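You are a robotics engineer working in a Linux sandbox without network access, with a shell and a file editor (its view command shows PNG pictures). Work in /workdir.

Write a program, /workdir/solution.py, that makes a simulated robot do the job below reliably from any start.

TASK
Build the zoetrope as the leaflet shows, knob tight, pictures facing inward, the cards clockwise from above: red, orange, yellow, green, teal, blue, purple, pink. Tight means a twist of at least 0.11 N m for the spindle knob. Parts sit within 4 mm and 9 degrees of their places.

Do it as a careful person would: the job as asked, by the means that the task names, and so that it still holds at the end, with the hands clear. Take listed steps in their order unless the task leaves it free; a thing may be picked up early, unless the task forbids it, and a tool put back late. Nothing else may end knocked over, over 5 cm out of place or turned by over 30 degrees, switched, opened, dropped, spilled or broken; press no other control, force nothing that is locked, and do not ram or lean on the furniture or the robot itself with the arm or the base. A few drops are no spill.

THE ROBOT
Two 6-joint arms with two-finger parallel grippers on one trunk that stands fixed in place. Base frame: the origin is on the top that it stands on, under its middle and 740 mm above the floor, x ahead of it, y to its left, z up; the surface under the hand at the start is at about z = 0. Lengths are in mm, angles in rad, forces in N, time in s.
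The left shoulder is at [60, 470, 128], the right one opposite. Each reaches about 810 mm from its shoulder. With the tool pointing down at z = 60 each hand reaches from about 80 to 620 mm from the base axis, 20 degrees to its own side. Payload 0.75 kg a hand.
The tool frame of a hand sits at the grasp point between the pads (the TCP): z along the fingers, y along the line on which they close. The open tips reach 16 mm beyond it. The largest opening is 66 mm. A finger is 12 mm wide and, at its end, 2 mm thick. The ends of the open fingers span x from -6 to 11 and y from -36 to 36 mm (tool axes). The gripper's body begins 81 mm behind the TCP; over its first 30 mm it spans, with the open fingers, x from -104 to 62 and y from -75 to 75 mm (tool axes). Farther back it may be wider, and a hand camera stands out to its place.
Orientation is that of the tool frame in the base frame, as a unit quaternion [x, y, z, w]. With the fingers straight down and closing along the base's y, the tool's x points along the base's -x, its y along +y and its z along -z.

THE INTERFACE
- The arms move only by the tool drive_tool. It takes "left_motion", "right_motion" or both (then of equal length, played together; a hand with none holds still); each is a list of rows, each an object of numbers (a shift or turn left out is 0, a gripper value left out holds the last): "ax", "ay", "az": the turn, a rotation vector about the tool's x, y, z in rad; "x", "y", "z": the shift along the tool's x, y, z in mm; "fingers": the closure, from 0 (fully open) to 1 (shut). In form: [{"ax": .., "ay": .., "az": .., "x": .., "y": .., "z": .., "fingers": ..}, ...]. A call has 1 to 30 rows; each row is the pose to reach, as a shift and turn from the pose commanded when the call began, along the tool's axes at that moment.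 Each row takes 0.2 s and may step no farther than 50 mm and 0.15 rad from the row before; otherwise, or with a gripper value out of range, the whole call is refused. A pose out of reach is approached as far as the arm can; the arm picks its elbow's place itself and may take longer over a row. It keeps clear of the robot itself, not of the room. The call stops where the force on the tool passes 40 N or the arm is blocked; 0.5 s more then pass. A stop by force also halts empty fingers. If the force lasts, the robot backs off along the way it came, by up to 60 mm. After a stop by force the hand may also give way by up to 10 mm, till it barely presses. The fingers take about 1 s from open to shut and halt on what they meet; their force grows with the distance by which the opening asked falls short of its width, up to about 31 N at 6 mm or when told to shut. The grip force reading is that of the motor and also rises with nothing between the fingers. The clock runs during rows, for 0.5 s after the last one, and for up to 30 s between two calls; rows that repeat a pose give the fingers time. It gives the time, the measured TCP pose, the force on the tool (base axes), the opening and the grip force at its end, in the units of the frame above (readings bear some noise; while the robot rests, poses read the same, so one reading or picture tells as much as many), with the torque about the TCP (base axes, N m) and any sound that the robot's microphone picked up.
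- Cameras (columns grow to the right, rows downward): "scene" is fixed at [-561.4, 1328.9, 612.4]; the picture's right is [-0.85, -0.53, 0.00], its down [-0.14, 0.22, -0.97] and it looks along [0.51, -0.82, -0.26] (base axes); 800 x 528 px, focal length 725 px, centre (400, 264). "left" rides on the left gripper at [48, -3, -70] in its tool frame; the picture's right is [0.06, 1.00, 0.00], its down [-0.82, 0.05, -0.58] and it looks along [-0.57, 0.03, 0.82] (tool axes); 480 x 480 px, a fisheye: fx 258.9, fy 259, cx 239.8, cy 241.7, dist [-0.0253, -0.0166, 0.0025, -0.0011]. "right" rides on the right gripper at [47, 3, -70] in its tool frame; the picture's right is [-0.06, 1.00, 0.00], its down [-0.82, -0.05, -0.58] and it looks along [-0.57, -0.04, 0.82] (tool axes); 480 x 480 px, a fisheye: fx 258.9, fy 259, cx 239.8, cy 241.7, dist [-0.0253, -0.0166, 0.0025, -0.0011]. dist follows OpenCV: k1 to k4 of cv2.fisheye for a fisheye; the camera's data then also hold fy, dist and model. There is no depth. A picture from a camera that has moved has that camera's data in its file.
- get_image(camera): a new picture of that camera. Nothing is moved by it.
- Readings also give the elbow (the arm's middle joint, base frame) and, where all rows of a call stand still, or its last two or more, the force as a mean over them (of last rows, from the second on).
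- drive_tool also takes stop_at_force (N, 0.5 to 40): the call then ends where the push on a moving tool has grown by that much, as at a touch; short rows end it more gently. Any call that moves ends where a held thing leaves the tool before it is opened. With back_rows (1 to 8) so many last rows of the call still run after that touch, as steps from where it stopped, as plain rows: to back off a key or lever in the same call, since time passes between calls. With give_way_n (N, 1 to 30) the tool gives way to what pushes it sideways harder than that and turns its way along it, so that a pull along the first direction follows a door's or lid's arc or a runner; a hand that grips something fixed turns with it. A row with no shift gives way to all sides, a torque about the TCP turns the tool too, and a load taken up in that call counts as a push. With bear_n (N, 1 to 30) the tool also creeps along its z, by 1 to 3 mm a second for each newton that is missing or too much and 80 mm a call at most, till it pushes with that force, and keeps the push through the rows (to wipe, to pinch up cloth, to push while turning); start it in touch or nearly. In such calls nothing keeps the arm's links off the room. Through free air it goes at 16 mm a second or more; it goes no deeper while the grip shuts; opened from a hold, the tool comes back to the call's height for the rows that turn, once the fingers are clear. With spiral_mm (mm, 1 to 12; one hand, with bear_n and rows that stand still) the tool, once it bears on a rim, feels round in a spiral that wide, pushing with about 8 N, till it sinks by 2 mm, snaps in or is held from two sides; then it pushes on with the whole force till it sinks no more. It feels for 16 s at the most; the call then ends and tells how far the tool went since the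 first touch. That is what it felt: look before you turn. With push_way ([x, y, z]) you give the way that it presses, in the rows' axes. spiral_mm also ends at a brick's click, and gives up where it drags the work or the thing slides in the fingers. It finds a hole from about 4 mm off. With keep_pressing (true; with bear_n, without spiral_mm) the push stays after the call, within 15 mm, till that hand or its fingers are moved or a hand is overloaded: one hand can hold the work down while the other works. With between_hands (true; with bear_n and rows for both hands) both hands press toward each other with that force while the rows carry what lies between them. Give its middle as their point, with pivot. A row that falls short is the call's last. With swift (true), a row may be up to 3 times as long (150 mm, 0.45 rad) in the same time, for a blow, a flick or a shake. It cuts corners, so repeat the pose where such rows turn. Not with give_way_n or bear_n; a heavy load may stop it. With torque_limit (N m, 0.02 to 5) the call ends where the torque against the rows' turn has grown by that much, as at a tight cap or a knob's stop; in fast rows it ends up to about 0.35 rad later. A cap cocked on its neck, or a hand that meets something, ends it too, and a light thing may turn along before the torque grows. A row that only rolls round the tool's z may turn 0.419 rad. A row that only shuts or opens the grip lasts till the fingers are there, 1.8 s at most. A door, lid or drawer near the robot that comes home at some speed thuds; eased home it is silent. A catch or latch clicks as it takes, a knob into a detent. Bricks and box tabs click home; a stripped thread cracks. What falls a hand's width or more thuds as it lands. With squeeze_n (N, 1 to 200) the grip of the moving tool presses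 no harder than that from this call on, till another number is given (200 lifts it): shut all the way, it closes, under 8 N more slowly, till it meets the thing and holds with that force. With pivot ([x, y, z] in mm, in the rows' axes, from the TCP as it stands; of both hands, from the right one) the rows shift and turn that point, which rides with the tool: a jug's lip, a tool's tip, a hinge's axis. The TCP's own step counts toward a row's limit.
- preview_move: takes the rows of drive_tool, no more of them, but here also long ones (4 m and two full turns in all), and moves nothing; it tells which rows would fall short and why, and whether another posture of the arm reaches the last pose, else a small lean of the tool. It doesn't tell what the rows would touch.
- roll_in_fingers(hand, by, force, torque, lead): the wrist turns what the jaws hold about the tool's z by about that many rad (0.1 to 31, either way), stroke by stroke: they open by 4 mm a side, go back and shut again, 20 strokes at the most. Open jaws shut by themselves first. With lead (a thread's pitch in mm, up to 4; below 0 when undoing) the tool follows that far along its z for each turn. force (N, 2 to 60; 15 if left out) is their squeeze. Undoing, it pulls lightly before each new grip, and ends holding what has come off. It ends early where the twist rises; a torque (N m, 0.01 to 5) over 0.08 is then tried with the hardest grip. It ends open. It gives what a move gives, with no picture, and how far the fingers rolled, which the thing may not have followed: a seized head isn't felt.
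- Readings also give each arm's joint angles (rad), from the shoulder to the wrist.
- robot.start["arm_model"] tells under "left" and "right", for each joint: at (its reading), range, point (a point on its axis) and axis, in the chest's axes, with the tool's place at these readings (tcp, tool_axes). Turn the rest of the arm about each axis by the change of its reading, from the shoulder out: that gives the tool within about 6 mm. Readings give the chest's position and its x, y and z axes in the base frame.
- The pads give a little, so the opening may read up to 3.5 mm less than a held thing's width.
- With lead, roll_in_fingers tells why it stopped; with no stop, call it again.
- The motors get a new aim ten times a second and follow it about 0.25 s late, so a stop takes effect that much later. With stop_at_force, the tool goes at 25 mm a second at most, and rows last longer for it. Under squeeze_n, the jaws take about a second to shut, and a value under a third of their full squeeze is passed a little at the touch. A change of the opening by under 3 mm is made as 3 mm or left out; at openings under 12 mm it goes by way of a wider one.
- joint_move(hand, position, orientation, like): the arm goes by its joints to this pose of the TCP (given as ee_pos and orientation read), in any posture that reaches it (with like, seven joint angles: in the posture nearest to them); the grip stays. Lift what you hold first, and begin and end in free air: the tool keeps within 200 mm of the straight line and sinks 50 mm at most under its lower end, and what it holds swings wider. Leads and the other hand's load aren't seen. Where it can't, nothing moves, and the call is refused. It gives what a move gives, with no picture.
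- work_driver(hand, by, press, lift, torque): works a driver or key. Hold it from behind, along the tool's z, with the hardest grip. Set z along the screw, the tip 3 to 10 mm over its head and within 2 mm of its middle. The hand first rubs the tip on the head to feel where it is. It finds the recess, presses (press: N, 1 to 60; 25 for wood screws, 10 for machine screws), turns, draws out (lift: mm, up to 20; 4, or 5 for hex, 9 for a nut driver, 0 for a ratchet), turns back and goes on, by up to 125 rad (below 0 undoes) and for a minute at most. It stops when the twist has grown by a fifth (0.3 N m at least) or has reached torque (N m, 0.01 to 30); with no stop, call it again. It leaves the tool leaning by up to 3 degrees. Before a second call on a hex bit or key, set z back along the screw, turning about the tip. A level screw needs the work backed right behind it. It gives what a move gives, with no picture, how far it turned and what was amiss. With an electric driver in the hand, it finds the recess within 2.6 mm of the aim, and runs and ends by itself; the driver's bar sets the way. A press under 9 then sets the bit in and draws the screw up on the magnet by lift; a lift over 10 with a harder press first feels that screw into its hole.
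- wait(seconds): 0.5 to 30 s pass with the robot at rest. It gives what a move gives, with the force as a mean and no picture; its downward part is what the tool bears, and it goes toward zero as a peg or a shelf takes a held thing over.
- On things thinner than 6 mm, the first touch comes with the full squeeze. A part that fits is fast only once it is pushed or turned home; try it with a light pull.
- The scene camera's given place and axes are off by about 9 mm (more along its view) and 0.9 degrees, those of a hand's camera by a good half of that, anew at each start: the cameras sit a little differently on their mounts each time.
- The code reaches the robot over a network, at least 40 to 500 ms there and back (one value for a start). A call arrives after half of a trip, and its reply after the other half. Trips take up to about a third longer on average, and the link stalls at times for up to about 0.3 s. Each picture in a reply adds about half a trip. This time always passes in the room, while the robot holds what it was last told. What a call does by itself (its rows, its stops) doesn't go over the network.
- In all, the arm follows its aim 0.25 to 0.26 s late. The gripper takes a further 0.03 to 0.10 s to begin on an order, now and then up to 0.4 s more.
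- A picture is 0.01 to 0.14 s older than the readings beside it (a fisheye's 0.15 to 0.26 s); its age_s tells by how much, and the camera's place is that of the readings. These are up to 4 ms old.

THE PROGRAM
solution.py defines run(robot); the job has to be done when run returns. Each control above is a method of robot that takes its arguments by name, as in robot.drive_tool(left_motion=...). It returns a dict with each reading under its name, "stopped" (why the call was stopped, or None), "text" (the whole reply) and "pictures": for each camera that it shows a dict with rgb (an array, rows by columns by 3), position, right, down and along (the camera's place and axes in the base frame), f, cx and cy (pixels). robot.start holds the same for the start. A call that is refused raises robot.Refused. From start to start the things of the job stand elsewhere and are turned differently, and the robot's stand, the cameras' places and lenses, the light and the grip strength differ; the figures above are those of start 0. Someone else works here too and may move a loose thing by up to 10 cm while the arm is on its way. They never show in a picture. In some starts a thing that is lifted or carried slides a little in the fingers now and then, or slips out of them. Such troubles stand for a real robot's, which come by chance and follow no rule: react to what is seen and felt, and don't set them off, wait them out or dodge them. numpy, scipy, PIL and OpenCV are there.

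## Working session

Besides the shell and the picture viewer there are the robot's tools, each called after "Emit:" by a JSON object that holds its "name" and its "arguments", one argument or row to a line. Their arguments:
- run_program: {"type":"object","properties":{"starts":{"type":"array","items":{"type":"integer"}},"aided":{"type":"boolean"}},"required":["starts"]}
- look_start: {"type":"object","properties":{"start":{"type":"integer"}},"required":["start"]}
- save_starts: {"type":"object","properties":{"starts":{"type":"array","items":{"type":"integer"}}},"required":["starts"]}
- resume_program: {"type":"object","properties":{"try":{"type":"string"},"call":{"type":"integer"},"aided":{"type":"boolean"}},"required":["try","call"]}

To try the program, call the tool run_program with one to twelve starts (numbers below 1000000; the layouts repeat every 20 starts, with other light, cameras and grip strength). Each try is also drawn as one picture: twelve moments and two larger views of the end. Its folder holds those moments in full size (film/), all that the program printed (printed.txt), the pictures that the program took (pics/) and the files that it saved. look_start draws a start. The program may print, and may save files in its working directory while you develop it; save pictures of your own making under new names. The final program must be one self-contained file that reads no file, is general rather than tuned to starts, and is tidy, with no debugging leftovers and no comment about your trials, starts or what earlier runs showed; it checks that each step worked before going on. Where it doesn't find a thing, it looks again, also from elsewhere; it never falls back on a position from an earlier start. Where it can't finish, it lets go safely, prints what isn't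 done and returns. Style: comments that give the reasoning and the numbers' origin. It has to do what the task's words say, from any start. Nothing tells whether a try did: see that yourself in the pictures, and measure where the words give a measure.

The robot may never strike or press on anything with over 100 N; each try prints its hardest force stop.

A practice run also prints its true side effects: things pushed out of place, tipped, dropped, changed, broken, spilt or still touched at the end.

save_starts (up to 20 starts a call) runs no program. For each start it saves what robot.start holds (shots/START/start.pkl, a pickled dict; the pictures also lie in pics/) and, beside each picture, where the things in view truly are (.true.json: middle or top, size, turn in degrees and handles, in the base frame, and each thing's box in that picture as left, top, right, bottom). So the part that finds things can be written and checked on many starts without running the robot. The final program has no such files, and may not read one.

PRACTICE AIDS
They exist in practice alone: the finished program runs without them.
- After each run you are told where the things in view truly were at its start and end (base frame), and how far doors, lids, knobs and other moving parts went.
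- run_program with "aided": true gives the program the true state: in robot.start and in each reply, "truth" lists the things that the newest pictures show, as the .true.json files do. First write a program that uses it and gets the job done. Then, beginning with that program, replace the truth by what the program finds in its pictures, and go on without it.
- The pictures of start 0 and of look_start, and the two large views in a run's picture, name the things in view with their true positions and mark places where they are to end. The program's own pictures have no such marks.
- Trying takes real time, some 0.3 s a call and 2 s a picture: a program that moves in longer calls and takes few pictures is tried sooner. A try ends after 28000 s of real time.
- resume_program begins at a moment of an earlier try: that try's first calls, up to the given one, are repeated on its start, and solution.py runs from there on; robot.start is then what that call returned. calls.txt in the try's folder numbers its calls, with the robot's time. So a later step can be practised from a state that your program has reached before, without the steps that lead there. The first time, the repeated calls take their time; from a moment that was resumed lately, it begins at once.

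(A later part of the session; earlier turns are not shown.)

```bash
cd /workdir && cat src/p4_job.py
```

```text
# ---------------------------------------------------------------------------------------------
# The job
# ---------------------------------------------------------------------------------------------

PARKED = {"left": (np.array([-70.0, 370.0, 215.0]), hand_down(-20 * DEG)),
          "right": (np.array([-70.0, -320.0, 215.0]), hand_down(20 * DEG))}
# First looks as (place, yaw, opening). They cover the board, and the changes of yaw and opening
# separate the camera's mount from the joints' offsets.
SURVEY = {"left": [([-20, 170, 190], -40, 40), ([-50, 210, 200], 0, 66), ([-70, 320, 200], -60, 20)],
          "right": [([100, -230, 200], 0, 66), ([-70, -205, 200], 0, 66), ([-110, -90, 200], -90, 40), ([0, -40, 180], 50, 20)]}
# Cards go in over the stand's corners, where a push cannot tip it, and edge-on to the arm, so that the
# slot's narrow way is governed by the base joint, which has the least play. The hands lean to reach that far.
STATION = {"left": 45 * DEG, "right": -45 * DEG}
CARD_LEAN = 25 * DEG
PINCH = np.array([2.5, 0.0, 12.0])    # the pads bear just behind the fingertips
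CARD_PINCH = 18.0                     # below the card's top; any deeper, the fingers would meet the next card
# Where a card is aimed, across its slot and along it, by the number of misses: after two, the aim itself may be
# off. The slot takes a card from 0.7 mm across and 2 mm along.
CARD_AIMS = [(0, 0), (0, 0), (0.6, 0), (0, 1.3), (0, -1.3), (-0.6, 0)]
# How far above a part's middle it is pinched: the tips stay 2.5 mm and more off what it stands on.
PINCH_HEIGHT = {COLLAR: -0.5, HUB: 6.0, KNOB: -1.0}
TWIST_WANTED = 0.185    # N m as read: 0.11 asked for, 0.03 of joint friction, and a margin for noise


def pinch_of(part):
    """The knob is taken on the wrist's axis, as it is going to be turned."""
    return PINCH * [part is not KNOB, 1, 1]


def lean_for(axis):
    """The hand's lean at which this direction of the tool frame points up."""
    return np.arctan2(-axis[0], -axis[2])


class Job:
    def __init__(self, robot):
        self.robot, self.calibration = robot, Calibration()
        self.left, self.right = (Arm(robot, hand, self.calibration) for hand in ("left", "right"))
        self.stand = None    # the pose of the top of its plate
        self.loose = {}      # round part: its pose when last seen, or None
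        self.holders = {}    # colour: the middle of the card's top in its holder
        self.threaded = []   # the round parts that have been put on the spindle
        self.table = None    # the mounted turntable's pose, with its x through the red card's slot
        self.seated = []     # the colours that stand in the turntable
        self.misses = 0      # how often the card in hand has missed its slot
        self.done = []

    # --- getting about ---

    def spindle(self, z):
        return at_height(self.stand[0], z)

    def clearance(self, points, but=None):
        """The least distance from these points to the things on the table. Each is taken as an upright
        block: its middle, its half sizes, the radius of its corners and its top."""
        blocks = [(self.stand[0], (52, 52), 0, STAND_TOP), (self.stand[0], (0, 0), 4, SPINDLE_TOP)]
        if self.table is not None:
            blocks += [(self.stand[0], (0, 0), DISC_R, DISC_TOP), (self.stand[0], (0, 0), HUB.radius, SPINDLE_TOP + 3)]
        for top in self.holders.values():
            blocks += [(top, (2, CARD_HALF), 0, CARD_TOP), (top, (7, 28), 0, HOLDER_TOP)]
        for part, pose in self.loose.items():
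            if pose is not None and part is not but:
                blocks.append((pose[0], (0, 0), part.radius + 2, pose[0][2] + part.height / 2 + 2))
                if part is HUB:
                    blocks.append((pose[0], (0, 0), DISC_R, pose[0][2] + DISC_LEVEL))
        # The leaflet stands 20 mm or more behind the board, somewhere along it, and leans back by 27 degrees.
        least = np.maximum(0.89 * (BOARD_HALF[0] + 20 + 0.5 * points[:, 2] - points[:, 0]), np.abs(points[:, 1]) - BOARD_HALF[1]).min()
        for middle, half, radius, top in blocks:
            beside = np.linalg.norm(np.maximum(np.abs(points[:, :2] - middle[:2]) - half, 0), axis=1) - radius
            least = min(least, np.hypot(np.maximum(beside, 0), np.maximum(points[:, 2] - top, 0)).min())
        return least

    def headroom(self, arm):
        """The height of the TCP at which the hand and its load pass 18 mm over everything."""
        hang = 16 if arm.load is None else 82 if arm.load in CARDS else 36 if arm.load is HUB else 24
        return (DISC_TOP - TAB_H + CARD_H if self.seated else CARD_TOP) + 18 + hang

    def route(self, arm, goal):
        """Up, across and down to the goal."""
        here, z = arm.pose(), self.headroom(arm)
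        up = [raised(here, z - here[0][2])] if here[0][2] < z - 5 else []
        return up + ([raised(goal, z - goal[0][2])] if goal[0][2] < z - 5 else []) + [goal]

    def travel(self, arm, goal, opening=None):
        self.park(self.left if arm is self.right else self.right)
        arm.move(*self.route(arm, goal), opening=opening)

    def park(self, arm):
        if np.linalg.norm(arm.pose()[0] - PARKED[arm.hand][0]) > 70:
            arm.move(*self.route(arm, PARKED[arm.hand]))

    def first_passable(self, options):
        """Of (cost, arm, pose), the cheapest that the arm can get to. The mast stands close to the board, and the
        robot refuses most poses with the wrist within 175 mm of it, so those cost more. Each pose is tried 10 mm
        nearer to the mast, to leave room for corrections."""
        mast = self.calibration.x[:3]

        def cost(option):
            place, axes = option[2]
            return option[0] + max(0, 175 - np.linalg.norm((place - HAND_LENGTH * axes[:, 2] - mast)[:2])) / 2

        for _, arm, pose in sorted(options, key=cost):
            self.park(self.left if arm is self.right else self.right)
            if arm.passes(self.route(arm, (pose[0] + 10 * unit(at_height(mast - pose[0], 0)), pose[1]))):
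                return arm, pose
        raise Trouble("no way of the hands leads there")

    def look(self, arm):
        """A picture in which the cards in the turntable and in the hand mask what is behind them."""
        view = arm.look()
        cards = [self.seat(colour) for colour in self.seated]
        if arm.load in CARDS:
            if arm.width < 0.8:
                raise Trouble(f"the {arm.load} card has slipped out of the fingers")
            p, R = compose(view.tool, arm.held)
            cards += [(p + side * CARD_THICK / 2 * R[:, 0], R) for side in (1, -1)]
        for p, R in cards:
            view.hide(p + np.array([[0, -1, 0], [0, 1, 0], [0, 1, -1], [0, -1, -1]]) * [1, CARD_HALF, CARD_H - TAB_H] @ R.T)
        return view

    def line_up(self, arm, point, aim, tolerance):
        """Brings a point of the tool to its aim, by looking and correcting. aim(view) gives the place and the
        hand's axes that are wanted. tolerance is how far the point may stay off along the tool's x and y, and
        how far too high. Returns the last view."""
        lead, moved = np.zeros(3), False
        for attempt in range(14):
            view = self.look(arm)
            place, axes = aim(view)
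            shift, turn = place - view.tool[0] - view.tool[1] @ point(), rotvec(axes @ view.tool[1].T)
            off = at_height(shift, 0) @ axes[:, :2]
            ease = 1 + attempt / 8    # a correction is itself some 0.6 mm off, so the demand eases with each one
            lead, moved = lead + moved * np.clip(shift, -4, 4) / 2, False
            if np.linalg.norm(off) > 3.5 or np.linalg.norm(turn) > 1.5 * DEG * ease or not -tolerance[2] < shift[2] < 2.7:
                # The shoulder and elbow only come to rest predictably at the end of a slow way down.
                # What such a move leaves is partly made up for in the next.
                goal, moved = (place + lead - axes @ point(), axes), True
                if shift[2] > -5:
                    arm.move(raised(goal, 8), stride=6)
                arm.move(goal, stride=3)
            elif np.linalg.norm(off / tolerance[:2]) > ease or abs(turn[2]) > DEG * ease:
                arm.nudge(point(), shift, turn[2])
            else:
                return view
        raise Trouble(f"the {arm.hand} hand does not come to rest where it should")

    def lower(self, arm, view, point, z, stride=3.0):
        """Goes straight down from where the view was taken until this point of the tool is at height z."""
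        arm.press(raised(arm.pose(), z - (view.tool[0] + view.tool[1] @ point)[2]), stride)

    # --- finding things ---

    def survey(self):
        """Calibrates the arms from scratch and finds the kit."""
        self.calibration.forget()
        shots = {arm: [(arm.look(), arm.width)] for arm in (self.right, self.left)}
        for arm in (self.left, self.right):
            for place, yaw, opening in SURVEY[arm.hand]:
                self.travel(arm, (np.array(place, float), hand_down(yaw * DEG)), opening)
                shots[arm].append((arm.look(), arm.width))
            arm.mount = fit_mount(shots[arm], arm.stated_mount)
        views = [view for taken in shots.values() for view, _ in taken if view.located]
        self.stand = find_stand(views) or self.search("stand", find_stand)
        for colour in CARDS:
            top = find_card(views, colour)
            self.holders[colour] = self.search(colour + " card", lambda v: find_card(v, colour)) if top is None else top
        self.loose = {part: find_part(views, part) for part in (COLLAR, HUB, KNOB)}
        # To a hand that has mistaken its cell of the grid, two of the stand's four sides would still fit.
        for arm in (self.right, self.left):
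            above = [(lean, arm, (self.spindle(170), hand_down(arm.outward(self.stand[0]), lean))) for lean in (0, 0.25, 0.5)]
            self.travel(*self.first_passable(above), FULL_OPENING)
            if self.see_stand(self.look(arm)) < 0.7:
                raise Trouble(f"the {arm.hand} hand does not see the stand where it should be")

    def search(self, name, find, near=np.zeros(3)):
        """Looks down on one patch of the table after the other, the nearest first, until find succeeds."""
        patches = [at_height(near, 0)] + [np.array([x, y, 0.0]) for x in (-190, -60, 90) for y in range(-390, 391, 130)]
        for patch in sorted(patches, key=lambda p: np.linalg.norm(p - near)):
            options = [(np.linalg.norm(patch - arm.shoulder()) + 20 * abs(turn), arm,
                        (at_height(patch, 190), hand_down(arm.outward(patch) + turn)))
                       for arm in (self.left, self.right) for turn in (0, 1.5, -1.5)]
            try:
                arm, pose = self.first_passable([option for option in options if option[1].reaches(option[2]) is not None])
            except Trouble:
                continue
            self.travel(arm, pose, FULL_OPENING)
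            found = find([self.look(arm)])
            if found is not None:
                return found
        raise Trouble(f"the {name} is nowhere to be seen")

    # --- the round parts ---

    def fits_spindle(self, arm, part, lean):
        """Whether this arm can put the part on the spindle, held so that it is upright at this lean."""
        if part is KNOB:
            return arm is self.right and abs(lean) < 7.5 * DEG
        return abs(lean) < 33 * DEG and arm.reaches((self.spindle(150), hand_down(arm.outward(self.stand[0]), lean))) is not None

    def grasp_pose(self, part, axes):
        middle, own = self.loose[part]
        place = middle + own[:, 2] * PINCH_HEIGHT[part] - axes @ pinch_of(part)
        tips = place + np.array([[x, y, TIP[2]] for x in (-4, 10) for y in (-1.8 * part.radius, 1.8 * part.radius)]) @ axes.T
        return place + UP * max(0, *(surface(tip) + 1.5 - tip[2] for tip in tips)), axes

    def choose_grasp(self, part):
        """The arm and the hand's pose for taking the part: clear of everything, the pads on the part's side,
        its face in the camera's view, and if it can be, so that the part goes straight on to the spindle."""
        own, options = hand_points(2 * part.radius + 16), []
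        middle, axis = self.loose[part][0], self.loose[part][1][:, 2]
        for yaw in np.arange(0, 360, 15) * DEG:
            for lean in np.unique([0, 4, -4, 15, -15, 25, -25, 35, -round(lean_for(axis @ hand_down(yaw)) / DEG)]) * DEG:
                pose = self.grasp_pose(part, hand_down(yaw, lean))
                points, up = pose[0] + own @ pose[1].T, axis @ pose[1]
                room = min(self.clearance(points, part), points[own[:, 2] < -50, 2].min() - BOARD_TOP - 5)
                to_camera = unit(pose[0] + pose[1] @ self.right.mount[1] - middle)
                if abs(up[1]) > 0.17 or room < 3 or to_camera @ axis < np.cos(60 * DEG):
                    continue
                for arm in (self.left, self.right):
                    q = arm.reaches(pose, 0.18)
                    if q is not None and arm.reaches(raised(pose, 145 - pose[0][2])) is not None:
                        cost = 4 * max(12 - room, 0) + 20 * (abs(lean) + abs(lean_for(up))) + 3 * abs(q[5]) + 60 * abs(up[1])
                        direct = all(self.fits_spindle(arm, part, lean_for(up) + d * DEG) for d in (-3, 3))
                        options.append((cost + 35 * (not direct), arm, pose))
        return self.first_passable(options)

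    def pick(self, part):
        """Takes the loose part and returns the arm. The hand looks again at each step down, since
        somebody may have moved the part meanwhile."""
        near = np.zeros(3)
        for _ in range(6):
            if self.loose[part] is None:
                self.loose[part] = self.search(part.name, lambda views: find_part(views, part), near)
            arm, grasp = self.choose_grasp(part)
            planned = self.loose[part]
            near = planned[0]
            self.travel(arm, raised(grasp, self.headroom(arm) + 5 - grasp[0][2]), 2 * part.radius + 16)
            for height, stride in ((45, 14), (20, 6), (0, 4), (None, 0)):
                view = self.look(arm)
                seen = self.loose[part] = self.sight(view, part)
                if seen is None or np.linalg.norm(seen[0] - near) > 6 or seen[1][:, 2] @ planned[1][:, 2] < np.cos(15 * DEG):
                    break
                if height is not None:
                    arm.move(raised(self.grasp_pose(part, grasp[1]), height), stride=stride)
            else:
                if self.close_on(arm, part, view):
                    return arm
        raise Trouble(f"the {part.name} could not be picked up")

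    def sight(self, view, part):
        """The part's pose in this view, or None. It is looked for where it was, then anywhere."""
        old, edges = self.loose[part], face_edges(part)
        if part is HUB:
            edges = np.vstack([edges, turntable_edges()])
        tilted = tilt_of(old[1]) > 0.01
< truncated lines 257-386 >
...t):
        """The height of the middle of a part that has been put on the spindle."""
        edges = {COLLAR: ring(COLLAR.radius, COLLAR.height / 2), HUB: ring(DISC_R, DISC_LEVEL, 64),
                 KNOB: ring(BRASS_R, KNOB.height / 2, 24, -1)}[part]    # the knob is as dark as the shaded disc
        # The stand may have shifted in its nest. A wide rim tells that from a change of height; a small one cannot.
        if part is not HUB:
            self.see_stand(view)
        play, reaches = (2.0, (5, 3, 2)) if part is HUB else (0.3, (3, 2))
        fits = [fit_part([view], edges, (self.spindle(z), np.eye(3)), [play, play, 3], 0, reaches)
                for z in np.arange(part.home, SPINDLE_TOP + part.height / 2 + 3, 2)]
        pose, match = max(fits, key=lambda fit: fit[1])
        if match < 0.5:
            raise Trouble(f"the {part.name} does not show on the spindle")
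        return pose[0][2]

    def fetch(self, part):
        """Returns the arm that holds the part so that it can go on the spindle."""
        arm = self.left if self.left.load is part else self.right if self.right.load is part else self.pick(part)
        for _ in range(2):
            if not self.fits_spindle(arm, part, lean_for(arm.held[1][:, 2])):
                self.set_down(arm)
                arm = self.pick(part)
        return arm

    def mount(self, part):
        arm = self.right
        if part in self.threaded:    # an earlier attempt got that far: the part is still there, or it has come off
            self.travel(arm, (self.spindle(135), hand_down(arm.outward(self.stand[0]))), 2 * part.radius + 14)
            self.threaded.remove(part)
            self.height_on_spindle(self.look(arm), part)
            self.threaded.append(part)
        else:
            arm = self.fetch(part)
            self.put_on_spindle(arm)
        if part is KNOB:
            self.screw_down()
            return self.tighten()
        view = self.look(arm)
        height = self.height_on_spindle(view, part)
        if height > part.home + (6 if part is COLLAR else 2):    # the small collar shows its height less well
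            self.work_down(part, height)
            raise Trouble(f"the {part.name} is not down on the spindle")
        if part is HUB:
            self.table = (self.spindle(HUB.home), np.eye(3))
            self.see_slots(view)

    def work_down(self, part, height):
        """Frees a part that hangs on the shaft, with a twist and a light push."""
        arm = self.right
        self.travel(arm, (self.spindle(135), hand_down(arm.outward(self.stand[0]))), 2 * part.radius + 14)
        self.centre_hand(0, height + PINCH_HEIGHT[part] - 3, 0.7)
        arm.grip(0, 15)
        place, axes = arm.pose()
        arm.press((place - min(height - part.home, 8) * UP, about_z(0.4) @ axes), 2)
        arm.grip(2 * part.radius + 14)

    # --- the knob ---

    def centre_hand(self, wrist, z, tolerance):
        """Brings the right hand's axis on to the spindle's, at this height of the fingertips and with its last joint at wrist."""
        arm, axes = self.right, hand_down(self.right.outward(self.stand[0]) - wrist)

        def aim(view):
            self.see_stand(view)
            return self.spindle(z), axes

        return self.line_up(arm, lambda: TIP * UP, aim, (tolerance, tolerance, 2.7))

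    def twist(self):
        """The torque about the vertical, as the mean of some noisy readings."""
        readings = [self.right.reply["right_torque"][2]]
        for _ in range(3):
            readings.append(self.robot.wait(seconds=0.5)["right_torque"][2])
        return np.mean(readings)

    def screw_down(self):
        """Screws the knob down in strokes of the wrist. The seat comes abruptly, and pads that slip on
        it would drag the light stand along, so the strokes are slow and end on the torque."""
        arm, reach, stopped = self.right, 2.6, None
        for _ in range(15):    # the thread takes six turns
            if arm.load is None:
                height = self.height_on_spindle(self.look(arm), KNOB)
                if stopped and height < KNOB.home + 1.8:    # the height shows to a millimetre
                    return
                arm.roll(-reach - arm.q[5], 0.4)
                self.centre_hand(-reach, max(height - 4.5, SHAFT_TOP + 4), 0.7)
                arm.grip(0)
            stopped = arm.roll(reach - arm.q[5], 0.1, torque_limit=0.06)
            arm.release(2 * KNOB.radius + 12)
        raise Trouble("the knob does not come to its seat")

    def tighten(self):
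        """Turns the seated knob on in small steps, each with a reading of the twist at rest."""
        arm = self.right
        arm.roll(-arm.q[5], 0.4)
        self.centre_hand(0, SHAFT_TOP + 4, 0.7)
        arm.grip(0)
        twists = []
        for _ in range(20):    # the twist grows by 0.014 N m a step
            arm.roll(0.02, 0.02)
            twists.append(self.twist())
            if np.mean(twists[-2:]) > TWIST_WANTED:
                break
        arm.release(2 * KNOB.radius + 12)
        if max(twists) < 0.15:    # the thread keeps the highest twist, also where the pads slip afterwards
            raise Trouble("the knob is not tight")

    # --- the cards ---

    def seat(self, colour):
        """The pose of a card in its slot; the slots follow each other clockwise from the red one."""
        turn = about_z(-list(CARDS).index(colour) * np.pi / 4)
        return compose(self.table, (turn @ [SLOT_R, 0, DISC_LEVEL - TAB_H + CARD_H], turn))

    def see_ring(self, yaw=-50 * DEG):
        """Looks into the ring from right above the spindle, where no card hides another or a slot."""
        arm, axes = self.right, hand_down(yaw, -12 * DEG)
        self.travel(arm, (self.spindle(265) - axes @ arm.mount[1], axes), FULL_OPENING)
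        view = self.look(arm)
        self.see_slots(view)
        view.hidden = finger_mask(view, arm.mount, arm.width)
        return view

    def check_ring(self):
        """Makes sure that the cards put in so far stand in their slots, with their pictures inward.
        Returns how far each one leans."""
        leans = dict.fromkeys(self.seated)
        for yaw in (-50 * DEG, -20 * DEG):
            view = self.see_ring(yaw)
            leans = {colour: card_lean(view, colour, self.seat(colour)) if lean is None else lean for colour, lean in leans.items()}
            amiss = [colour for colour, lean in leans.items() if lean is None]
            if not amiss:
                return leans
        raise Trouble(f"the {amiss[0]} card does not show in its slot")

    def turn_table(self, angle):
        """Turns the turntable by its hub. The light grip passes the narrower knob without touching it."""
        arm = self.right
        self.travel(arm, (self.spindle(150), hand_down(arm.outward(self.stand[0]) - angle / 2)), 40)
        self.centre_hand(angle / 2, 118, 1.5)
        self.centre_hand(angle / 2, DISC_TOP + 15, 0.7)
        if abs(arm.grip(0, 6) + 0.5 - 2 * HUB.radius) < 1.8:
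            before = arm.q[5]
            arm.roll(-angle, 0.08)
            self.table = (self.table[0], about_z(yaw_of(self.table[1]) + before - arm.q[5]))
        arm.grip(40)
        arm.move(raised(arm.pose(), 70), stride=10)

    def present(self, colour, arm):
        """Turns the card's slot to the arm's station."""
        for _ in range(4):
            angle = wrap(STATION[arm.hand] - yaw_of(self.seat(colour)[1]))
            if abs(angle) < 7 * DEG:
                return
            self.turn_table(angle)
            self.see_ring()
        raise Trouble("the turntable does not turn")

    def card_hand(self, arm, card):
        """The hand's axes for a card in this pose: the camera looks along the card, away from the arm."""
        return hand_down(yaw_of(card[1]) + (np.pi / 2 if arm is self.right else -np.pi / 2), CARD_LEAN)

    def pick_card(self, colour, arm):
        """Draws the card out of its holder."""
        card = (self.holders[colour], np.eye(3))
        axes = self.card_hand(arm, card)
        place = card[0] - CARD_PINCH * UP
        self.travel(arm, (place + 55 * UP - axes @ PINCH, axes), 20)
        self.look(arm)
        arm.move((place + 26 * UP - axes @ PINCH, axes), stride=8)
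        view = self.line_up(arm, lambda: PINCH, lambda view: (place, axes), (1.2, 0.7, 2.7))
        if not 0.8 < arm.grip(0) < 3.6:
            arm.release(20)
            raise Trouble(f"the fingers have missed the {colour} card")
        held = within(view.tool, card)
        up = unit(held[1][:, 2] * [1, 0, 1])
        normal = np.array([0, np.sign(held[1][1, 0]), 0])
        arm.load, arm.held = colour, (held[0] * [1, 0, 1], np.c_[normal, np.cross(up, normal), up])
        self.misses = 0
        arm.move(raised(arm.pose(), 26), stride=5)

    def insert_card(self, arm, back=False):
        """Stands the held card in its slot of the turntable, or else back in its holder."""
        depth = HOLDER_TOP + CARD_H - CARD_TOP if back else TAB_H

        def foot():
            return arm.held[0] - arm.held[1][:, 2] * CARD_H

        def over_slot(height, outside=0.0, along=0.0):
            top, own = (self.holders[arm.load], np.eye(3)) if back else self.seat(arm.load)
            return top + own @ [outside, along, depth - CARD_H] + height * UP, about_z(yaw_of(own)) @ arm.held[1].T

        def hand_at(place, axes):
            return place - axes @ foot(), axes

        def aim(view):
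            self.see_stand(view)
            arm.held = follow_slide(view.from_hand(), arm.held)
            return over_slot(4, *CARD_AIMS[self.misses % len(CARD_AIMS)])

        # The card is measured beside the slot, where nothing wooden lies behind its edge and neither
        # it nor a leaning neighbour hides the slot.
        self.travel(arm, hand_at(*over_slot(30, 28)))
        view = self.look(arm)
        self.see_slots(view)
        arm.held = fit_held_card(view.from_hand(), arm.held, PINCH)
        arm.move(hand_at(*over_slot(27, 14)), hand_at(*over_slot(24, 2)), hand_at(*over_slot(14)), stride=5)
        view = self.line_up(arm, foot, aim, (1.1, 0.45, 5))
        bottom = over_slot(-depth)[0][2]
        self.lower(arm, view, foot(), bottom - 1.5)
        view = self.look(arm)
        aim(view)
        if (view.tool[0] + view.tool[1] @ foot())[2] > bottom + 3:
            self.misses += 1
            raise Trouble(f"the {arm.load} card has missed its slot")
        arm.release(16)
        arm.move(raised(arm.pose(), 35), stride=8)

    def add_card(self, colour):
        arm = self.left if self.holders[colour][1] > self.stand[0][1] else self.right
        if colour not in self.seated:
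            if arm.load is None:
                if not self.seated:    # any slot will do for the first card
                    self.see_ring()
                    nearest = STATION[arm.hand] + wrap(yaw_of(self.table[1]) - STATION[arm.hand], np.pi / 4)
                    self.table = (self.table[0], about_z(nearest))
                self.present(colour, arm)
                self.pick_card(colour, arm)
            self.insert_card(arm)
            self.seated.append(colour)
        self.check_ring()

    def straighten(self, colour, way):
        """Guides a leaning card upright, outward for way 1 and inward for -1. The fingertips close round its top
        without pinching it, and are set off by twice the slack that this leaves."""
        top, own = self.seat(colour)
        place, options = top - 9 * UP + 1.5 * way * own[:, 0], []
        for arm in (self.left, self.right):
            for side in (1, -1):
                for lean in (0, CARD_LEAN / 2, CARD_LEAN):
                    axes = hand_down(yaw_of(own) + side * np.pi / 2, lean)
                    pose = (place + 22 * UP - axes @ TIP, axes)
                    q = arm.reaches(raised(pose, 15))
                    if q is not None:    # a bent elbow is the steadiest
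                        options.append((abs(q[5]) + 5 * lean - 2 * q[2], arm, pose))
        arm, pose = self.first_passable(options)
        self.travel(arm, pose, 30)
        self.look(arm)
        self.line_up(arm, lambda: TIP, lambda view: (place, pose[1]), (3, 0.6, 2.7))
        arm.grip(CARD_THICK + 1.5)
        arm.grip(20)
        arm.move(raised(arm.pose(), 30), stride=8)

    def straighten_ring(self):
        """A card stands upright by itself, but once a jolt of the disc has tipped it by 2.4 degrees (half
        its thickness over half its height), it falls against the slot's edge, nearly 4 mm off its place."""
        for _ in range(2):
            leaning = {colour: lean for colour, lean in self.check_ring().items() if abs(lean) > 2 * DEG}
            if not leaning:
                return
            for colour, lean in leaning.items():
                self.straighten(colour, -np.sign(lean))
        raise Trouble(f"the {colour} card leans in its slot")

    # --- the whole ---

    def steps(self):
        yield "survey", self.survey
        yield COLLAR.name, lambda: self.mount(COLLAR)
        yield "room for the turntable", self.make_room
        yield HUB.name, lambda: self.mount(HUB)
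        yield KNOB.name, lambda: self.mount(KNOB)
        for colour in CARDS:
            yield colour + " card", lambda: self.add_card(colour)
        yield "straightening the cards", self.straighten_ring

    def recover(self):
        """Takes the hands straight up out of whatever went wrong."""
        for arm in (self.left, self.right):
            if arm.load is not None and (arm.width < 0.8 or arm.load in self.threaded):
                arm.release(40)
            if arm.pose()[0][2] < self.headroom(arm) - 5:
                arm.move(raised(arm.pose(), 30), stride=6)

    def persist(self, step):
        """Tries a step up to eight times. Each attempt takes up where the last one ended."""
        for attempts_left in range(7, -1, -1):
            try:
                return step()
            except Trouble:
                self.recover()
                if not attempts_left:
                    raise

    def work(self):
        for name, step in self.steps():
            if name not in self.done:
                self.persist(step)
                self.done.append(name)

    def leave(self, arm):
        """Puts down what the hand still holds, and takes the hand clear."""
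        if arm.load in CARDS:
            self.insert_card(arm, back=True)
        elif arm.load is not None:
            self.set_down(arm)
        self.park(arm)


def run(robot):
    job = Job(robot)
    try:
        job.work()
        print("The zoetrope is built.")
    except Trouble as trouble:
        print(f"Stopped: {trouble}. Not done:", ", ".join(name for name, _ in job.steps() if name not in job.done))
    for arm in (job.left, job.right):
        try:
            job.persist(lambda: job.leave(arm))
        except Trouble as trouble:
            print(f"The {arm.hand} hand is not clear: {trouble}.")
```

```bash
cd /workdir && sed -n 250,392p src/p4_job.py
```

```text
    def sight(self, view, part):
        """The part's pose in this view, or None. It is looked for where it was, then anywhere."""
        old, edges = self.loose[part], face_edges(part)
        if part is HUB:
            edges = np.vstack([edges, turntable_edges()])
        tilted = tilt_of(old[1]) > 0.01
        pose, match = fit_part([view], edges, old, [2, 2, 0.5 + tilted], [0.05 * tilted, 0.05 * tilted, 0.05], (4, 3, 2))
        between_fingers = np.linalg.norm(view.tool[0] - pose[0]) < 45    # they hide and shade it
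        return pose if match > (0.45 if between_fingers else 0.7) else find_part([view], part)

    def close_on(self, arm, part, view):
        """Shuts the fingers on the part and lifts it. Returns whether the hand has it."""
        held = within(view.tool, self.loose[part])
        if np.linalg.norm(held[0] + held[1][:, 2] * PINCH_HEIGHT[part] - pinch_of(part)) > 4.5:
            return False
        if abs(arm.grip(0, 200 if part is KNOB else 15) + 1 - 2 * part.radius) > 2.5:
            arm.release(2 * part.radius + 16)
            return False
        # The pads centre the part and square it to themselves.
        axis = unit(held[1][:, 2] * [1, 0, 1])
        arm.load, arm.held = part, (held[0] * [1, 0, 1], np.c_[np.cross([0, 1, 0], axis), [0, 1, 0], axis])
        self.loose[part] = None
        arm.move(raised(arm.pose(), 30), stride=8)
        return True

    def check_load(self, arm, view):
        """Measures how the part now lies in the fingers."""
        part, edges = arm.load, face_edges(arm.load)
        if abs(arm.width + 1 - 2 * part.radius) > 3.5:
            raise Trouble(f"the {part.name} has slipped out of the fingers")
        if part is HUB:
            edges = np.vstack([edges, ring(DISC_R, DISC_LEVEL, 64)])
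        # A small face shows its tilt to 2 degrees only, so a lesser change is not believed.
        pose = fit_part([view.from_hand()], edges, arm.held, [2, 0.3, 3], [0, 0.1, 0], (8, 5, 3, 2))[0]
        if part is not HUB and pose[1][:, 2] @ arm.held[1][:, 2] > np.cos(3.5 * DEG):
            pose = fit_part([view.from_hand()], edges, arm.held, [1, 0.3, 2], 0, (5, 3, 2))[0]
        arm.held = pose

    def set_down(self, arm):
        """Stands the held part on a free spot of the board, from which it can be taken straight."""
        part, options = arm.load, []
        lean = np.clip(lean_for(arm.held[1][:, 2]), -30 * DEG, 30 * DEG)
        points, radius = hand_points(2 * part.radius + 16), DISC_R - 10 if part is HUB else 25
        for x in (-100, -75, -50):
            for y in range(-260, 261, 20):
                spot = np.array([x, y, BOARD_TOP + part.height / 2 + 1.5])
                if np.linalg.norm(spot[:2] - self.stand[0][:2]) < DISC_R + 45 \
                        or part is KNOB and self.right.reaches(raised((spot, hand_down(0)), 140)) is None:
                    continue
                for turn in (0, 0.8, -0.8, 1.6, -1.6, 2.4, -2.4):
                    axes = hand_down(arm.outward(spot) + turn, lean)
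                    pose = (spot - axes @ arm.held[0], axes)
                    room = min(self.clearance(pose[0] + points @ axes.T) + 15, self.clearance(spot[None]) - radius)
                    if room > 20 and arm.reaches(raised(pose, 130)) is not None:
                        options.append((np.linalg.norm(spot - arm.pose()[0]) - 6 * min(room, 35) + 10 * abs(turn) - x, arm, pose))
        pose = self.first_passable(options)[1]
        self.travel(arm, raised(pose, 30))
        arm.move(raised(pose, 12), stride=6)
        view = self.look(arm)
        self.check_load(arm, view)
        own = view.tool[1] @ arm.held[1]
        lowest = part.height / 2 * abs(own[2, 2]) + part.radius * np.sin(tilt_of(own))
        self.lower(arm, view, arm.held[0], BOARD_TOP + lowest + 0.5)
        place = compose(arm.pose(), arm.held)[0]
        arm.release(2 * part.radius + 16)
        self.loose[part] = (at_height(place, BOARD_TOP + part.height / 2), np.eye(3))

    def make_room(self):
        """The turntable overhangs the stand. A knob that lies there is moved aside first."""
        if self.loose[KNOB] is None:
            self.loose[KNOB] = self.search(KNOB.name, lambda views: find_part(views, KNOB))
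        if np.linalg.norm(self.loose[KNOB][0][:2] - self.stand[0][:2]) < DISC_R + 26:
            self.set_down(self.pick(KNOB))

    def see_stand(self, view, turn=0.0):
        """The stand has a little play in its nest. Once on, the turntable hides it and shows its place.
        turn is how far the turntable's heading may be off; with the slots out of sight it has to be 0.
        Returns how well it fits where it is expected, from 0 to 1."""
        if self.table is None:
            pose, match = fit_part([view], stand_edges(), self.stand, [1, 1, 0], [0, 0, 0.02], (3, 2))
            self.stand = pose if match > 0.5 else self.stand
            return match
        edges = [turntable_edges()] + [face_edges(KNOB) + [UP * (KNOB.home - HUB.home), 0 * UP, 0 * UP]] * (KNOB.name in self.done)
        pose, match = fit_part([view], np.vstack(edges), (at_height(self.table[0], HUB.home), self.table[1]),
                               [1, 1, 0.2], [0.015, 0.015, turn], (4, 3, 2))
        if match > 0.4:
            self.table, self.stand = pose, (at_height(pose[0], STAND_TOP), self.stand[1])
        return match

    def see_slots(self, view):
        """Finds the turntable's heading anew. It turns freely: a card that misses drags it by some degrees."""
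        empty = len(self.seated) < len(CARDS)
        if empty:
            self.table = find_slots(view, self.table, len(self.seated))
        self.see_stand(view, 0.03 * empty)

    def put_on_spindle(self, arm):
        """Threads the held part on the spindle. The knob stays in the hand, resting on the thread."""
        part = arm.load

        def mouth():
            return arm.held[0] - arm.held[1][:, 2] * part.height / 2

        def axes():
            return hand_down(arm.outward(self.stand[0]), lean_for(arm.held[1][:, 2]))

        def aim(z):
            def at(view):
                self.check_load(arm, view)
                if part is not HUB and self.see_stand(view) < 0.4 and part is COLLAR:    # the held turntable hides the stand
                    self.stand = find_stand([view]) or self.stand
                    raise Trouble("the stand is not where it was")
                return self.spindle(z), axes()
            return at

        self.travel(arm, (self.spindle(SPINDLE_TOP + 30) - axes() @ mouth(), axes()))
        arm.move((self.spindle(SPINDLE_TOP + 16) - axes() @ mouth(), axes()), stride=5)
        view = self.line_up(arm, mouth, aim(SPINDLE_TOP + 4), (0.55, 0.55, 5))
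        # The knob's bore takes 5 mm of the tip before its thread bears; the others go on to the shaft.
        self.lower(arm, view, mouth(), SPINDLE_TOP - (7 if part is KNOB else 8))
        view = self.look(arm)
        self.check_load(arm, view)
        if (view.tool[0] + view.tool[1] @ mouth())[2] > SPINDLE_TOP - 2.5:
            raise Trouble(f"the {part.name} has missed the spindle")
        self.threaded.append(part)
        if part is KNOB:
            return arm.press(raised(arm.pose(), -1.5))    # some 1 N, for the thread to take
        # The stand is light and the fit is close, so the hand would rock it on the way down:
        # the part slides the last bit by itself.
        arm.nudge(mouth(), self.spindle(0) - view.tool[0] - view.tool[1] @ mouth(), 0)
        self.lower(arm, view, mouth(), part.home - part.height / 2 + (8 if part is COLLAR else 16), 4)
        arm.relax()
        arm.release(2 * part.radius + 14)
        arm.move(raised(arm.pose(), 135 - arm.pose()[0][2]), stride=12)

    def height_on_spindle(self, view, part):
        """The height of the middle of a part that has been put on the spindle."""
        edges = {COLLAR: ring(COLLAR.radius, COLLAR.height / 2), HUB: ring(DISC_R, DISC_LEVEL, 64),
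                 KNOB: ring(BRASS_R, KNOB.height / 2, 24, -1)}[part]    # the knob is as dark as the shaded disc
        # The stand may have shifted in its nest. A wide rim tells that from a change of height; a small one cannot.
        if part is not HUB:
            self.see_stand(view)
```

```bash
cd /workdir && cat src/p3_arm.py
```

```text
# ---------------------------------------------------------------------------------------------
# The arms
# ---------------------------------------------------------------------------------------------

MOVING_JOINTS = [0, 1, 3, 4, 5, 6]    # the third of the seven listed joints is fixed
FULL_OPENING = 66.0
UPPER_ARM, HAND_LENGTH = 305.0, 186.0    # shoulder to elbow, and wrist to TCP


class Calibration:
    """A Kalman filter for what lies between the joint readings and the camera's true pose: the
    base's place and turn on the board, and for each arm six joint offsets, the sag of shoulder
    and elbow, and the error of the stated camera mount (shift, turn)."""
    SLOTS = {"left": slice(4, 18), "right": slice(18, 32)}

    def __init__(self):
        self.forget()

    def forget(self):
        arm = [0.03] * 6 + [0.01] * 2 + [4.0] * 3 + [0.006] * 3
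        self.x = np.array([-330.0] + [0.0] * 31)    # the board lies within the arms' reach, ahead
        self.P = np.diag(np.array([70.0, 70.0, 2.0, 0.1] + arm + arm) ** 2)


class Arm:
    """One arm. Poses are (place, axes) of the tool in the board frame."""

    def __init__(self, robot, hand, calibration):
        self.robot, self.hand, self.calibration = robot, hand, calibration
        start = robot.start
        model, chest = start["arm_model"][hand], np.array(start["chest position"])
        self.q_model = np.array(model["at"])[MOVING_JOINTS]
        self.limits = np.array(model["range"])[MOVING_JOINTS]
        self.points = np.array(model["point"])[MOVING_JOINTS] + chest
        self.axes = unit(np.array(model["axis"])[MOVING_JOINTS])
        self.tcp = np.array(model["tcp"]) + chest
        self.tool_axes = Rotation.from_matrix(np.array(model["tool_axes"]).T).as_matrix()
        picture = start["pictures"][hand]
        tool = Rotation.from_quat(start[hand + "_orientation"]).as_matrix()
        camera = Rotation.from_matrix(np.c_[picture["right"], picture["down"], picture["along"]]).as_matrix()
        self.stated_mount = (tool.T @ camera, tool.T @ (np.array(picture["position"]) - start[hand + "_ee_pos"]))
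        self.mount = self.stated_mount
        self.balance = 1.0    # the gains that undo the camera's colour cast
        self.note(start)
        self.command = None    # the joint angles that the motors aim at, while that is known
        self.last_fix = self.q
        self.load = None    # what the hand holds: a round part, or a card's colour
        self.held = None    # its pose in the tool frame

    # --- kinematics ---

    def _chain(self, q):
        """The tool's place and axes in the base frame, and their Jacobian."""
        R, shift, axes, points = np.eye(3), np.zeros(3), [], []
        for axis, point, angle in zip(self.axes, self.points, q - self.q_model):
            axes.append(R @ axis)
            points.append(R @ point + shift)
            turn = rot(axis * angle)
            shift, R = shift + R @ (point - turn @ point), R @ turn
        p = R @ self.tcp + shift
        return p, R @ self.tool_axes, np.hstack([np.cross(axes, p - np.array(points)), axes]).T

    def _camera(self, q, x):
        own = x[Calibration.SLOTS[self.hand]]
        lever = -self._chain(q)[2][2]
        p, R, _ = self._chain(q + own[:6] + np.array([0, own[6] * lever[1] / 500, own[7] * lever[2] / 300, 0, 0, 0]))
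        base = about_z(x[3])
        return base @ R @ rot(own[11:]) @ self.stated_mount[0], x[:3] + base @ (p + R @ (self.stated_mount[1] + own[8:11]))

    def _tool(self, camera):
        R = camera[0] @ self.mount[0].T
        return camera[1] - R @ self.mount[1], R

    def pose(self, q=None):
        """The true pose at these joint readings, by default the latest."""
        return self._tool(self._camera(self.q if q is None else q, self.calibration.x))

    def joints_for(self, pose, q):
        """The readings near q at which the tool truly has this pose, or None if out of reach."""
        base = about_z(self.calibration.x[3])
        for _ in range(40):
            p, R = self.pose(q)
            error = np.r_[base.T @ (pose[0] - p), base.T @ rotvec(pose[1] @ R.T)]
            step = np.linalg.solve(self._chain(q)[2], error)
            q = q + step / max(1, np.abs(step).max() / 0.3)
            if np.abs(step).max() < 2e-5:
                return q if q[2] > 0.1 else None    # short of the straight elbow, where it is stiff
        return None

    def reaches(self, pose, margin=0.1):
        """The joints for this pose if all keep a margin to their limits, else None."""
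        shoulder = self.shoulder()
        out = np.arctan2(pose[0][1] - shoulder[1], pose[0][0] - shoulder[0])
        yaw = np.arctan2(-pose[1][0, 1], pose[1][1, 1])
        q = self.joints_for(pose, np.array([out * self.axes[0, 2], 0.2, 1.3, 0, 1.6,
                                            wrap(out - yaw) * self.axes[0, 2]]))
        if q is None:
            return None
        q[5] = wrap(q[5])
        # The robot does not mind the room, and a wall stands some 180 mm to the right of its right shoulder.
        elbow, wrist = UPPER_ARM * np.sin(q[1]) * np.sin(out), pose[0][1] - HAND_LENGTH * pose[1][1, 2] - shoulder[1]
        if self.hand == "right" and min(elbow, wrist) < -95:
            return None
        return q if ((q > self.limits[:, 0] + margin) & (q < self.limits[:, 1] - margin)).all() else None

    def shoulder(self):
        x = self.calibration.x
        return x[:3] + about_z(x[3]) @ self.points[1]

    def outward(self, place):
        """The heading from the shoulder to this place."""
        return np.arctan2(*(np.asarray(place)[:2] - self.shoulder()[:2])[::-1])

    # --- sensing ---

    def note(self, reply):
        self.q = np.array(reply[self.hand + "_joint angles"])[MOVING_JOINTS]
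        self.width = reply[self.hand + "_grip_width"]
        self.force = np.array(reply[self.hand + "_ft_force"])
        self.reply = reply

    def look(self):
        """A picture with its pose in the board frame; a good fix also improves the calibration."""
        self.relax()    # also gives the picture, which lags the readings, time to catch up
        cal = self.calibration
        view = View(self.robot.get_image(camera=self.hand)["pictures"][self.hand], *self._camera(self.q, cal.x), self.balance)
        self.balance = view.balance
        view.hidden = finger_mask(view, self.mount, self.width)
        expected = (view.R, view.p)

        def change(x):
            R, p = self._camera(self.q, x)
            return np.r_[rotvec(R @ expected[0].T), p - expected[1]]

        fix = fit_grid(view)
        if fix is not None:
            # The joint offsets wander by a mrad or so with posture and load.
            offsets = np.arange(6) + Calibration.SLOTS[self.hand].start
            cal.P[offsets, offsets] += 3e-4 ** 2 + 2e-3 ** 2 * np.abs(self.q - self.last_fix).max()
            self.last_fix = self.q
            H = jacobian(change, cal.x, 1e-5)[1]
            # The encoders count in steps of 1.5 mrad, a scatter of 0.45 mrad.
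            noise = fix[2] + H[:, offsets] @ H[:, offsets].T * 6e-4 ** 2 + np.diag([5e-4] * 3 + [0.1] * 3) ** 2
            S = H @ cal.P @ H.T + noise
            view.R, view.p = fix[:2]
            view.located = settle_cell(view, expected[1], S[3:5, 3:5])
        if view.located:
            gain = cal.P @ H.T @ np.linalg.inv(S)
            cal.x = cal.x + gain @ np.r_[rotvec(view.R @ expected[0].T), view.p - expected[1]]
            cal.P = cal.P - gain @ S @ gain.T
        else:
            view.R, view.p = expected
        view.tool = self._tool((view.R, view.p))
        return view

    # --- moving ---

    def _friction(self, q):
        """How far each joint sags from its command, and how far friction can hold it from there either
        way. Both grow with the load's lever. Fitted to slow sweeps of the joints in several postures."""
        lever = -self._chain(q)[2][2]
        return (np.array([0, 37, 26, 33, 20, 0]) * lever * 1e-6,
                np.array([2.2, 4.1 + 0.02 * lever[1], 7.2, 3.1, 2.6, 2.4]) * 1e-3)

    def _known_command(self):
        """Rows count from the commanded pose, which no reading tells. At first and after a stop it is
        set by the one call that takes a pose outright, to where the arm stays as it is."""
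        if self.command is None:
            self.command = self.q - self._friction(self.q)[0]
            p, R, _ = self._chain(self.command)
            try:
                self.note(self.robot.joint_move(hand=self.hand, position=p.tolist(), like=self.reply[self.hand + "_joint angles"],
                                                orientation=Rotation.from_matrix(R).as_quat().tolist()))
            except self.robot.Refused:
                pass    # the guess is then off by the joints' play at most, and the pictures show that
        return self.command

    def _path(self, goals, stride):
        """Joint readings, one for each row, along straight lines through the goal poses."""
        path, q, (p0, R0) = [], self.q, self.pose()
        for p1, R1 in goals:
            end = self.reaches((p1, R1), 0.02)
            if end is None:
                raise Trouble(f"the {self.hand} arm does not reach {np.round(p1)}")
            # The wrist goes the way round that keeps it inside its range.
            yaw = (end[0] - q[0] - end[5] + q[5]) * self.axes[0, 2]
            swing = rotvec(R0.T @ about_z(-yaw) @ R1)
            n = max(np.linalg.norm(p1 - p0) / stride, (abs(yaw) + np.linalg.norm(swing)) / 0.11)
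            t = np.linspace(0, 1, int(1.2 * n) + 2)[1:]
            for s in t - 0.6 * (stride > 10) * np.sin(2 * np.pi * t) / np.pi / 2:    # eased if fast, against overshoot
                q = self.joints_for((p0 + s * (p1 - p0), about_z(s * yaw) @ R0 @ rot(s * swing)), q)
                if q is None:
                    raise Trouble(f"the {self.hand} arm has no way to {np.round(p1)}")
                path.append(q)
            p0, R0 = p1, R1
        return path

    def _rows(self, commands, opening=None):
        p0, R0, _ = self._chain(self._known_command())
        rows = []
        for command in commands:
            p, R, _ = self._chain(command)
            row = dict(zip(("x", "y", "z", "ax", "ay", "az"), np.r_[R0.T @ (p - p0), rotvec(R0.T @ R)].tolist()))
            if opening is not None:
                row["fingers"] = float(np.clip(1 - opening / FULL_OPENING, 0, 1))
            rows.append(row)
        return rows

    def drive(self, rows, **options):
        """Returns why the call was stopped, or None."""
        try:
            self.note(self.robot.drive_tool(**{self.hand + "_motion": rows}, **options))
        except self.robot.Refused as refusal:
            self.command = None
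            raise Trouble(f"a move of the {self.hand} arm was refused: {refusal}")
        if self.reply["stopped"] or "as far as the arm can" in self.reply["text"]:
            self.command = None
        return self.reply["stopped"]

    def _send(self, commands, opening=None, **options):
        rows = self._rows(commands, opening)
        self.command = commands[-1]
        return self.drive(rows, **options)

    def relax(self):
        """Aims the motors so that the joints hold still by themselves. Left to friction, they creep."""
        self._send([self.q - self._friction(self.q)[0]])

    def passes(self, goals):
        """Whether the arm gets through these poses without meeting a limit or the robot itself."""
        try:
            path = np.array(self._path(goals, 60.0))
            rows = self._rows([q - self._friction(q)[0] for q in path[::-1][::len(path) // 30 + 1][::-1]])
            return "fall short" not in self.robot.preview_move(**{self.hand + "_motion": rows})["text"]
        except (Trouble, self.robot.Refused):
            return False

    def move(self, *goals, stride=28.0, opening=None):
        """Goes through the goal poses in free air, at stride mm a row. The tracked command strays from the
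        true one by some millimetres as the rows add up. Where a slow move ends tells by how much; a
        quarter of it is believed, as each end also scatters by a millimetre."""
        path = self._path(goals, stride)
        self._follow(path, opening)
        if stride <= 8 and self.command is not None:
            missed = np.linalg.norm(self.pose()[0] - goals[-1][0])
            self.command = self.command + (self.q - path[-1]) / 4 / max(1, missed / 4)

    def press(self, goal, stride=3.0):
        """Goes slowly to a pose that may lie beyond a touch. The arm gives way by 1.5 mm a newton."""
        self._follow(self._path([goal], stride))

    def _follow(self, path, opening=None):
        """Each joint's command leads it by what friction will hold back."""
        commands, lead, turned, way = [], self._known_command() - self.q, self.q, np.zeros(6)
        for q in path:
            moved = np.abs(q - turned) > 6e-4
            way, turned = np.where(moved, np.sign(q - turned), way), np.where(moved, q, turned)
            sag, play = self._friction(q)
            lead = lead + np.clip(way * play - sag - lead, -0.02, 0.02) if q is not path[-1] else way * play - sag
            commands.append(turned + lead)
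        for first in range(0, len(commands), 30):
            stopped = self._send(commands[first:first + 30], opening)
            if stopped:
                raise Trouble(f"the {self.hand} arm was stopped: {stopped}")

    def nudge(self, point, shift, yaw):
        """Shifts a point of the tool sideways by a millimetre or two, with the wrist alone. Its joints
        have the least play and the shortest levers, and the hand tips by a quarter degree a millimetre."""
        axes = self.pose()[1]

        def effect(turn):
            p, R = self.pose(self.q + np.r_[0, 0, 0, turn])
            return np.r_[(p + R @ point)[:2], rotvec(R @ axes.T)[2]]

        self._follow([self.q + np.r_[0, 0, 0, np.linalg.solve(jacobian(effect, np.zeros(3))[1], np.r_[shift[:2], yaw])]])

    def roll(self, angle, step, **options):
        """Rolls the last joint, clockwise from above. Returns why it stopped, or None."""
        turns = np.linspace(0, angle, int(np.ceil(abs(angle) / step)) + 1)[1:]
        commands = self._known_command() + turns[:, None] * np.eye(6)[5]
        for first in range(0, len(commands), 30):
            stopped = self._send(commands[first:first + 30], **options)
            if stopped:
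                return stopped
        return None

    def grip(self, opening, squeeze=200):
        self.drive([{"fingers": float(np.clip(1 - opening / FULL_OPENING, 0, 1))}], squeeze_n=squeeze)
        return self.width

    def release(self, opening):
        self.load = self.held = None
        self.grip(opening)


def hand_points(opening):
    """Points at most 10 mm apart on the outside of the hand, in the tool frame. The fingers, their
    rail and the camera were measured in side views by the other hand. The body spans what is stated,
    in the shape of a cross."""
    def patch(xs, ys, z):
        xs, ys = (np.linspace(a, b, int((b - a) / 10) + 2) for a, b in (xs, ys))
        return np.stack(np.meshgrid(xs, ys, z), -1).reshape(-1, 3)

    points = [patch((-20, 20), (-75, 75), -64), patch((40, 64), (-20, 20), -72),
              patch((-35, 35), (-75, 75), -81), patch((-104, 62), (-30, 30), -81)]
    for z in np.linspace(TIP[2], -57, 10):
        low, high, inner, outer = (np.interp(-z, [-15.5, 0, 20, 40, 57], row) for row in
                                   ([-2, -7, -14, -21, -27], [8, 11, 15, 21, 27], [0, 1.5, 3.5, 5.5, 7], [2, 8.5, 17, 24, 26]))
        finger = patch((low, high), (opening / 2 + inner, opening / 2 + outer), z)
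        points += [finger, finger * [1, -1, 1]]
    return np.vstack(points)
```

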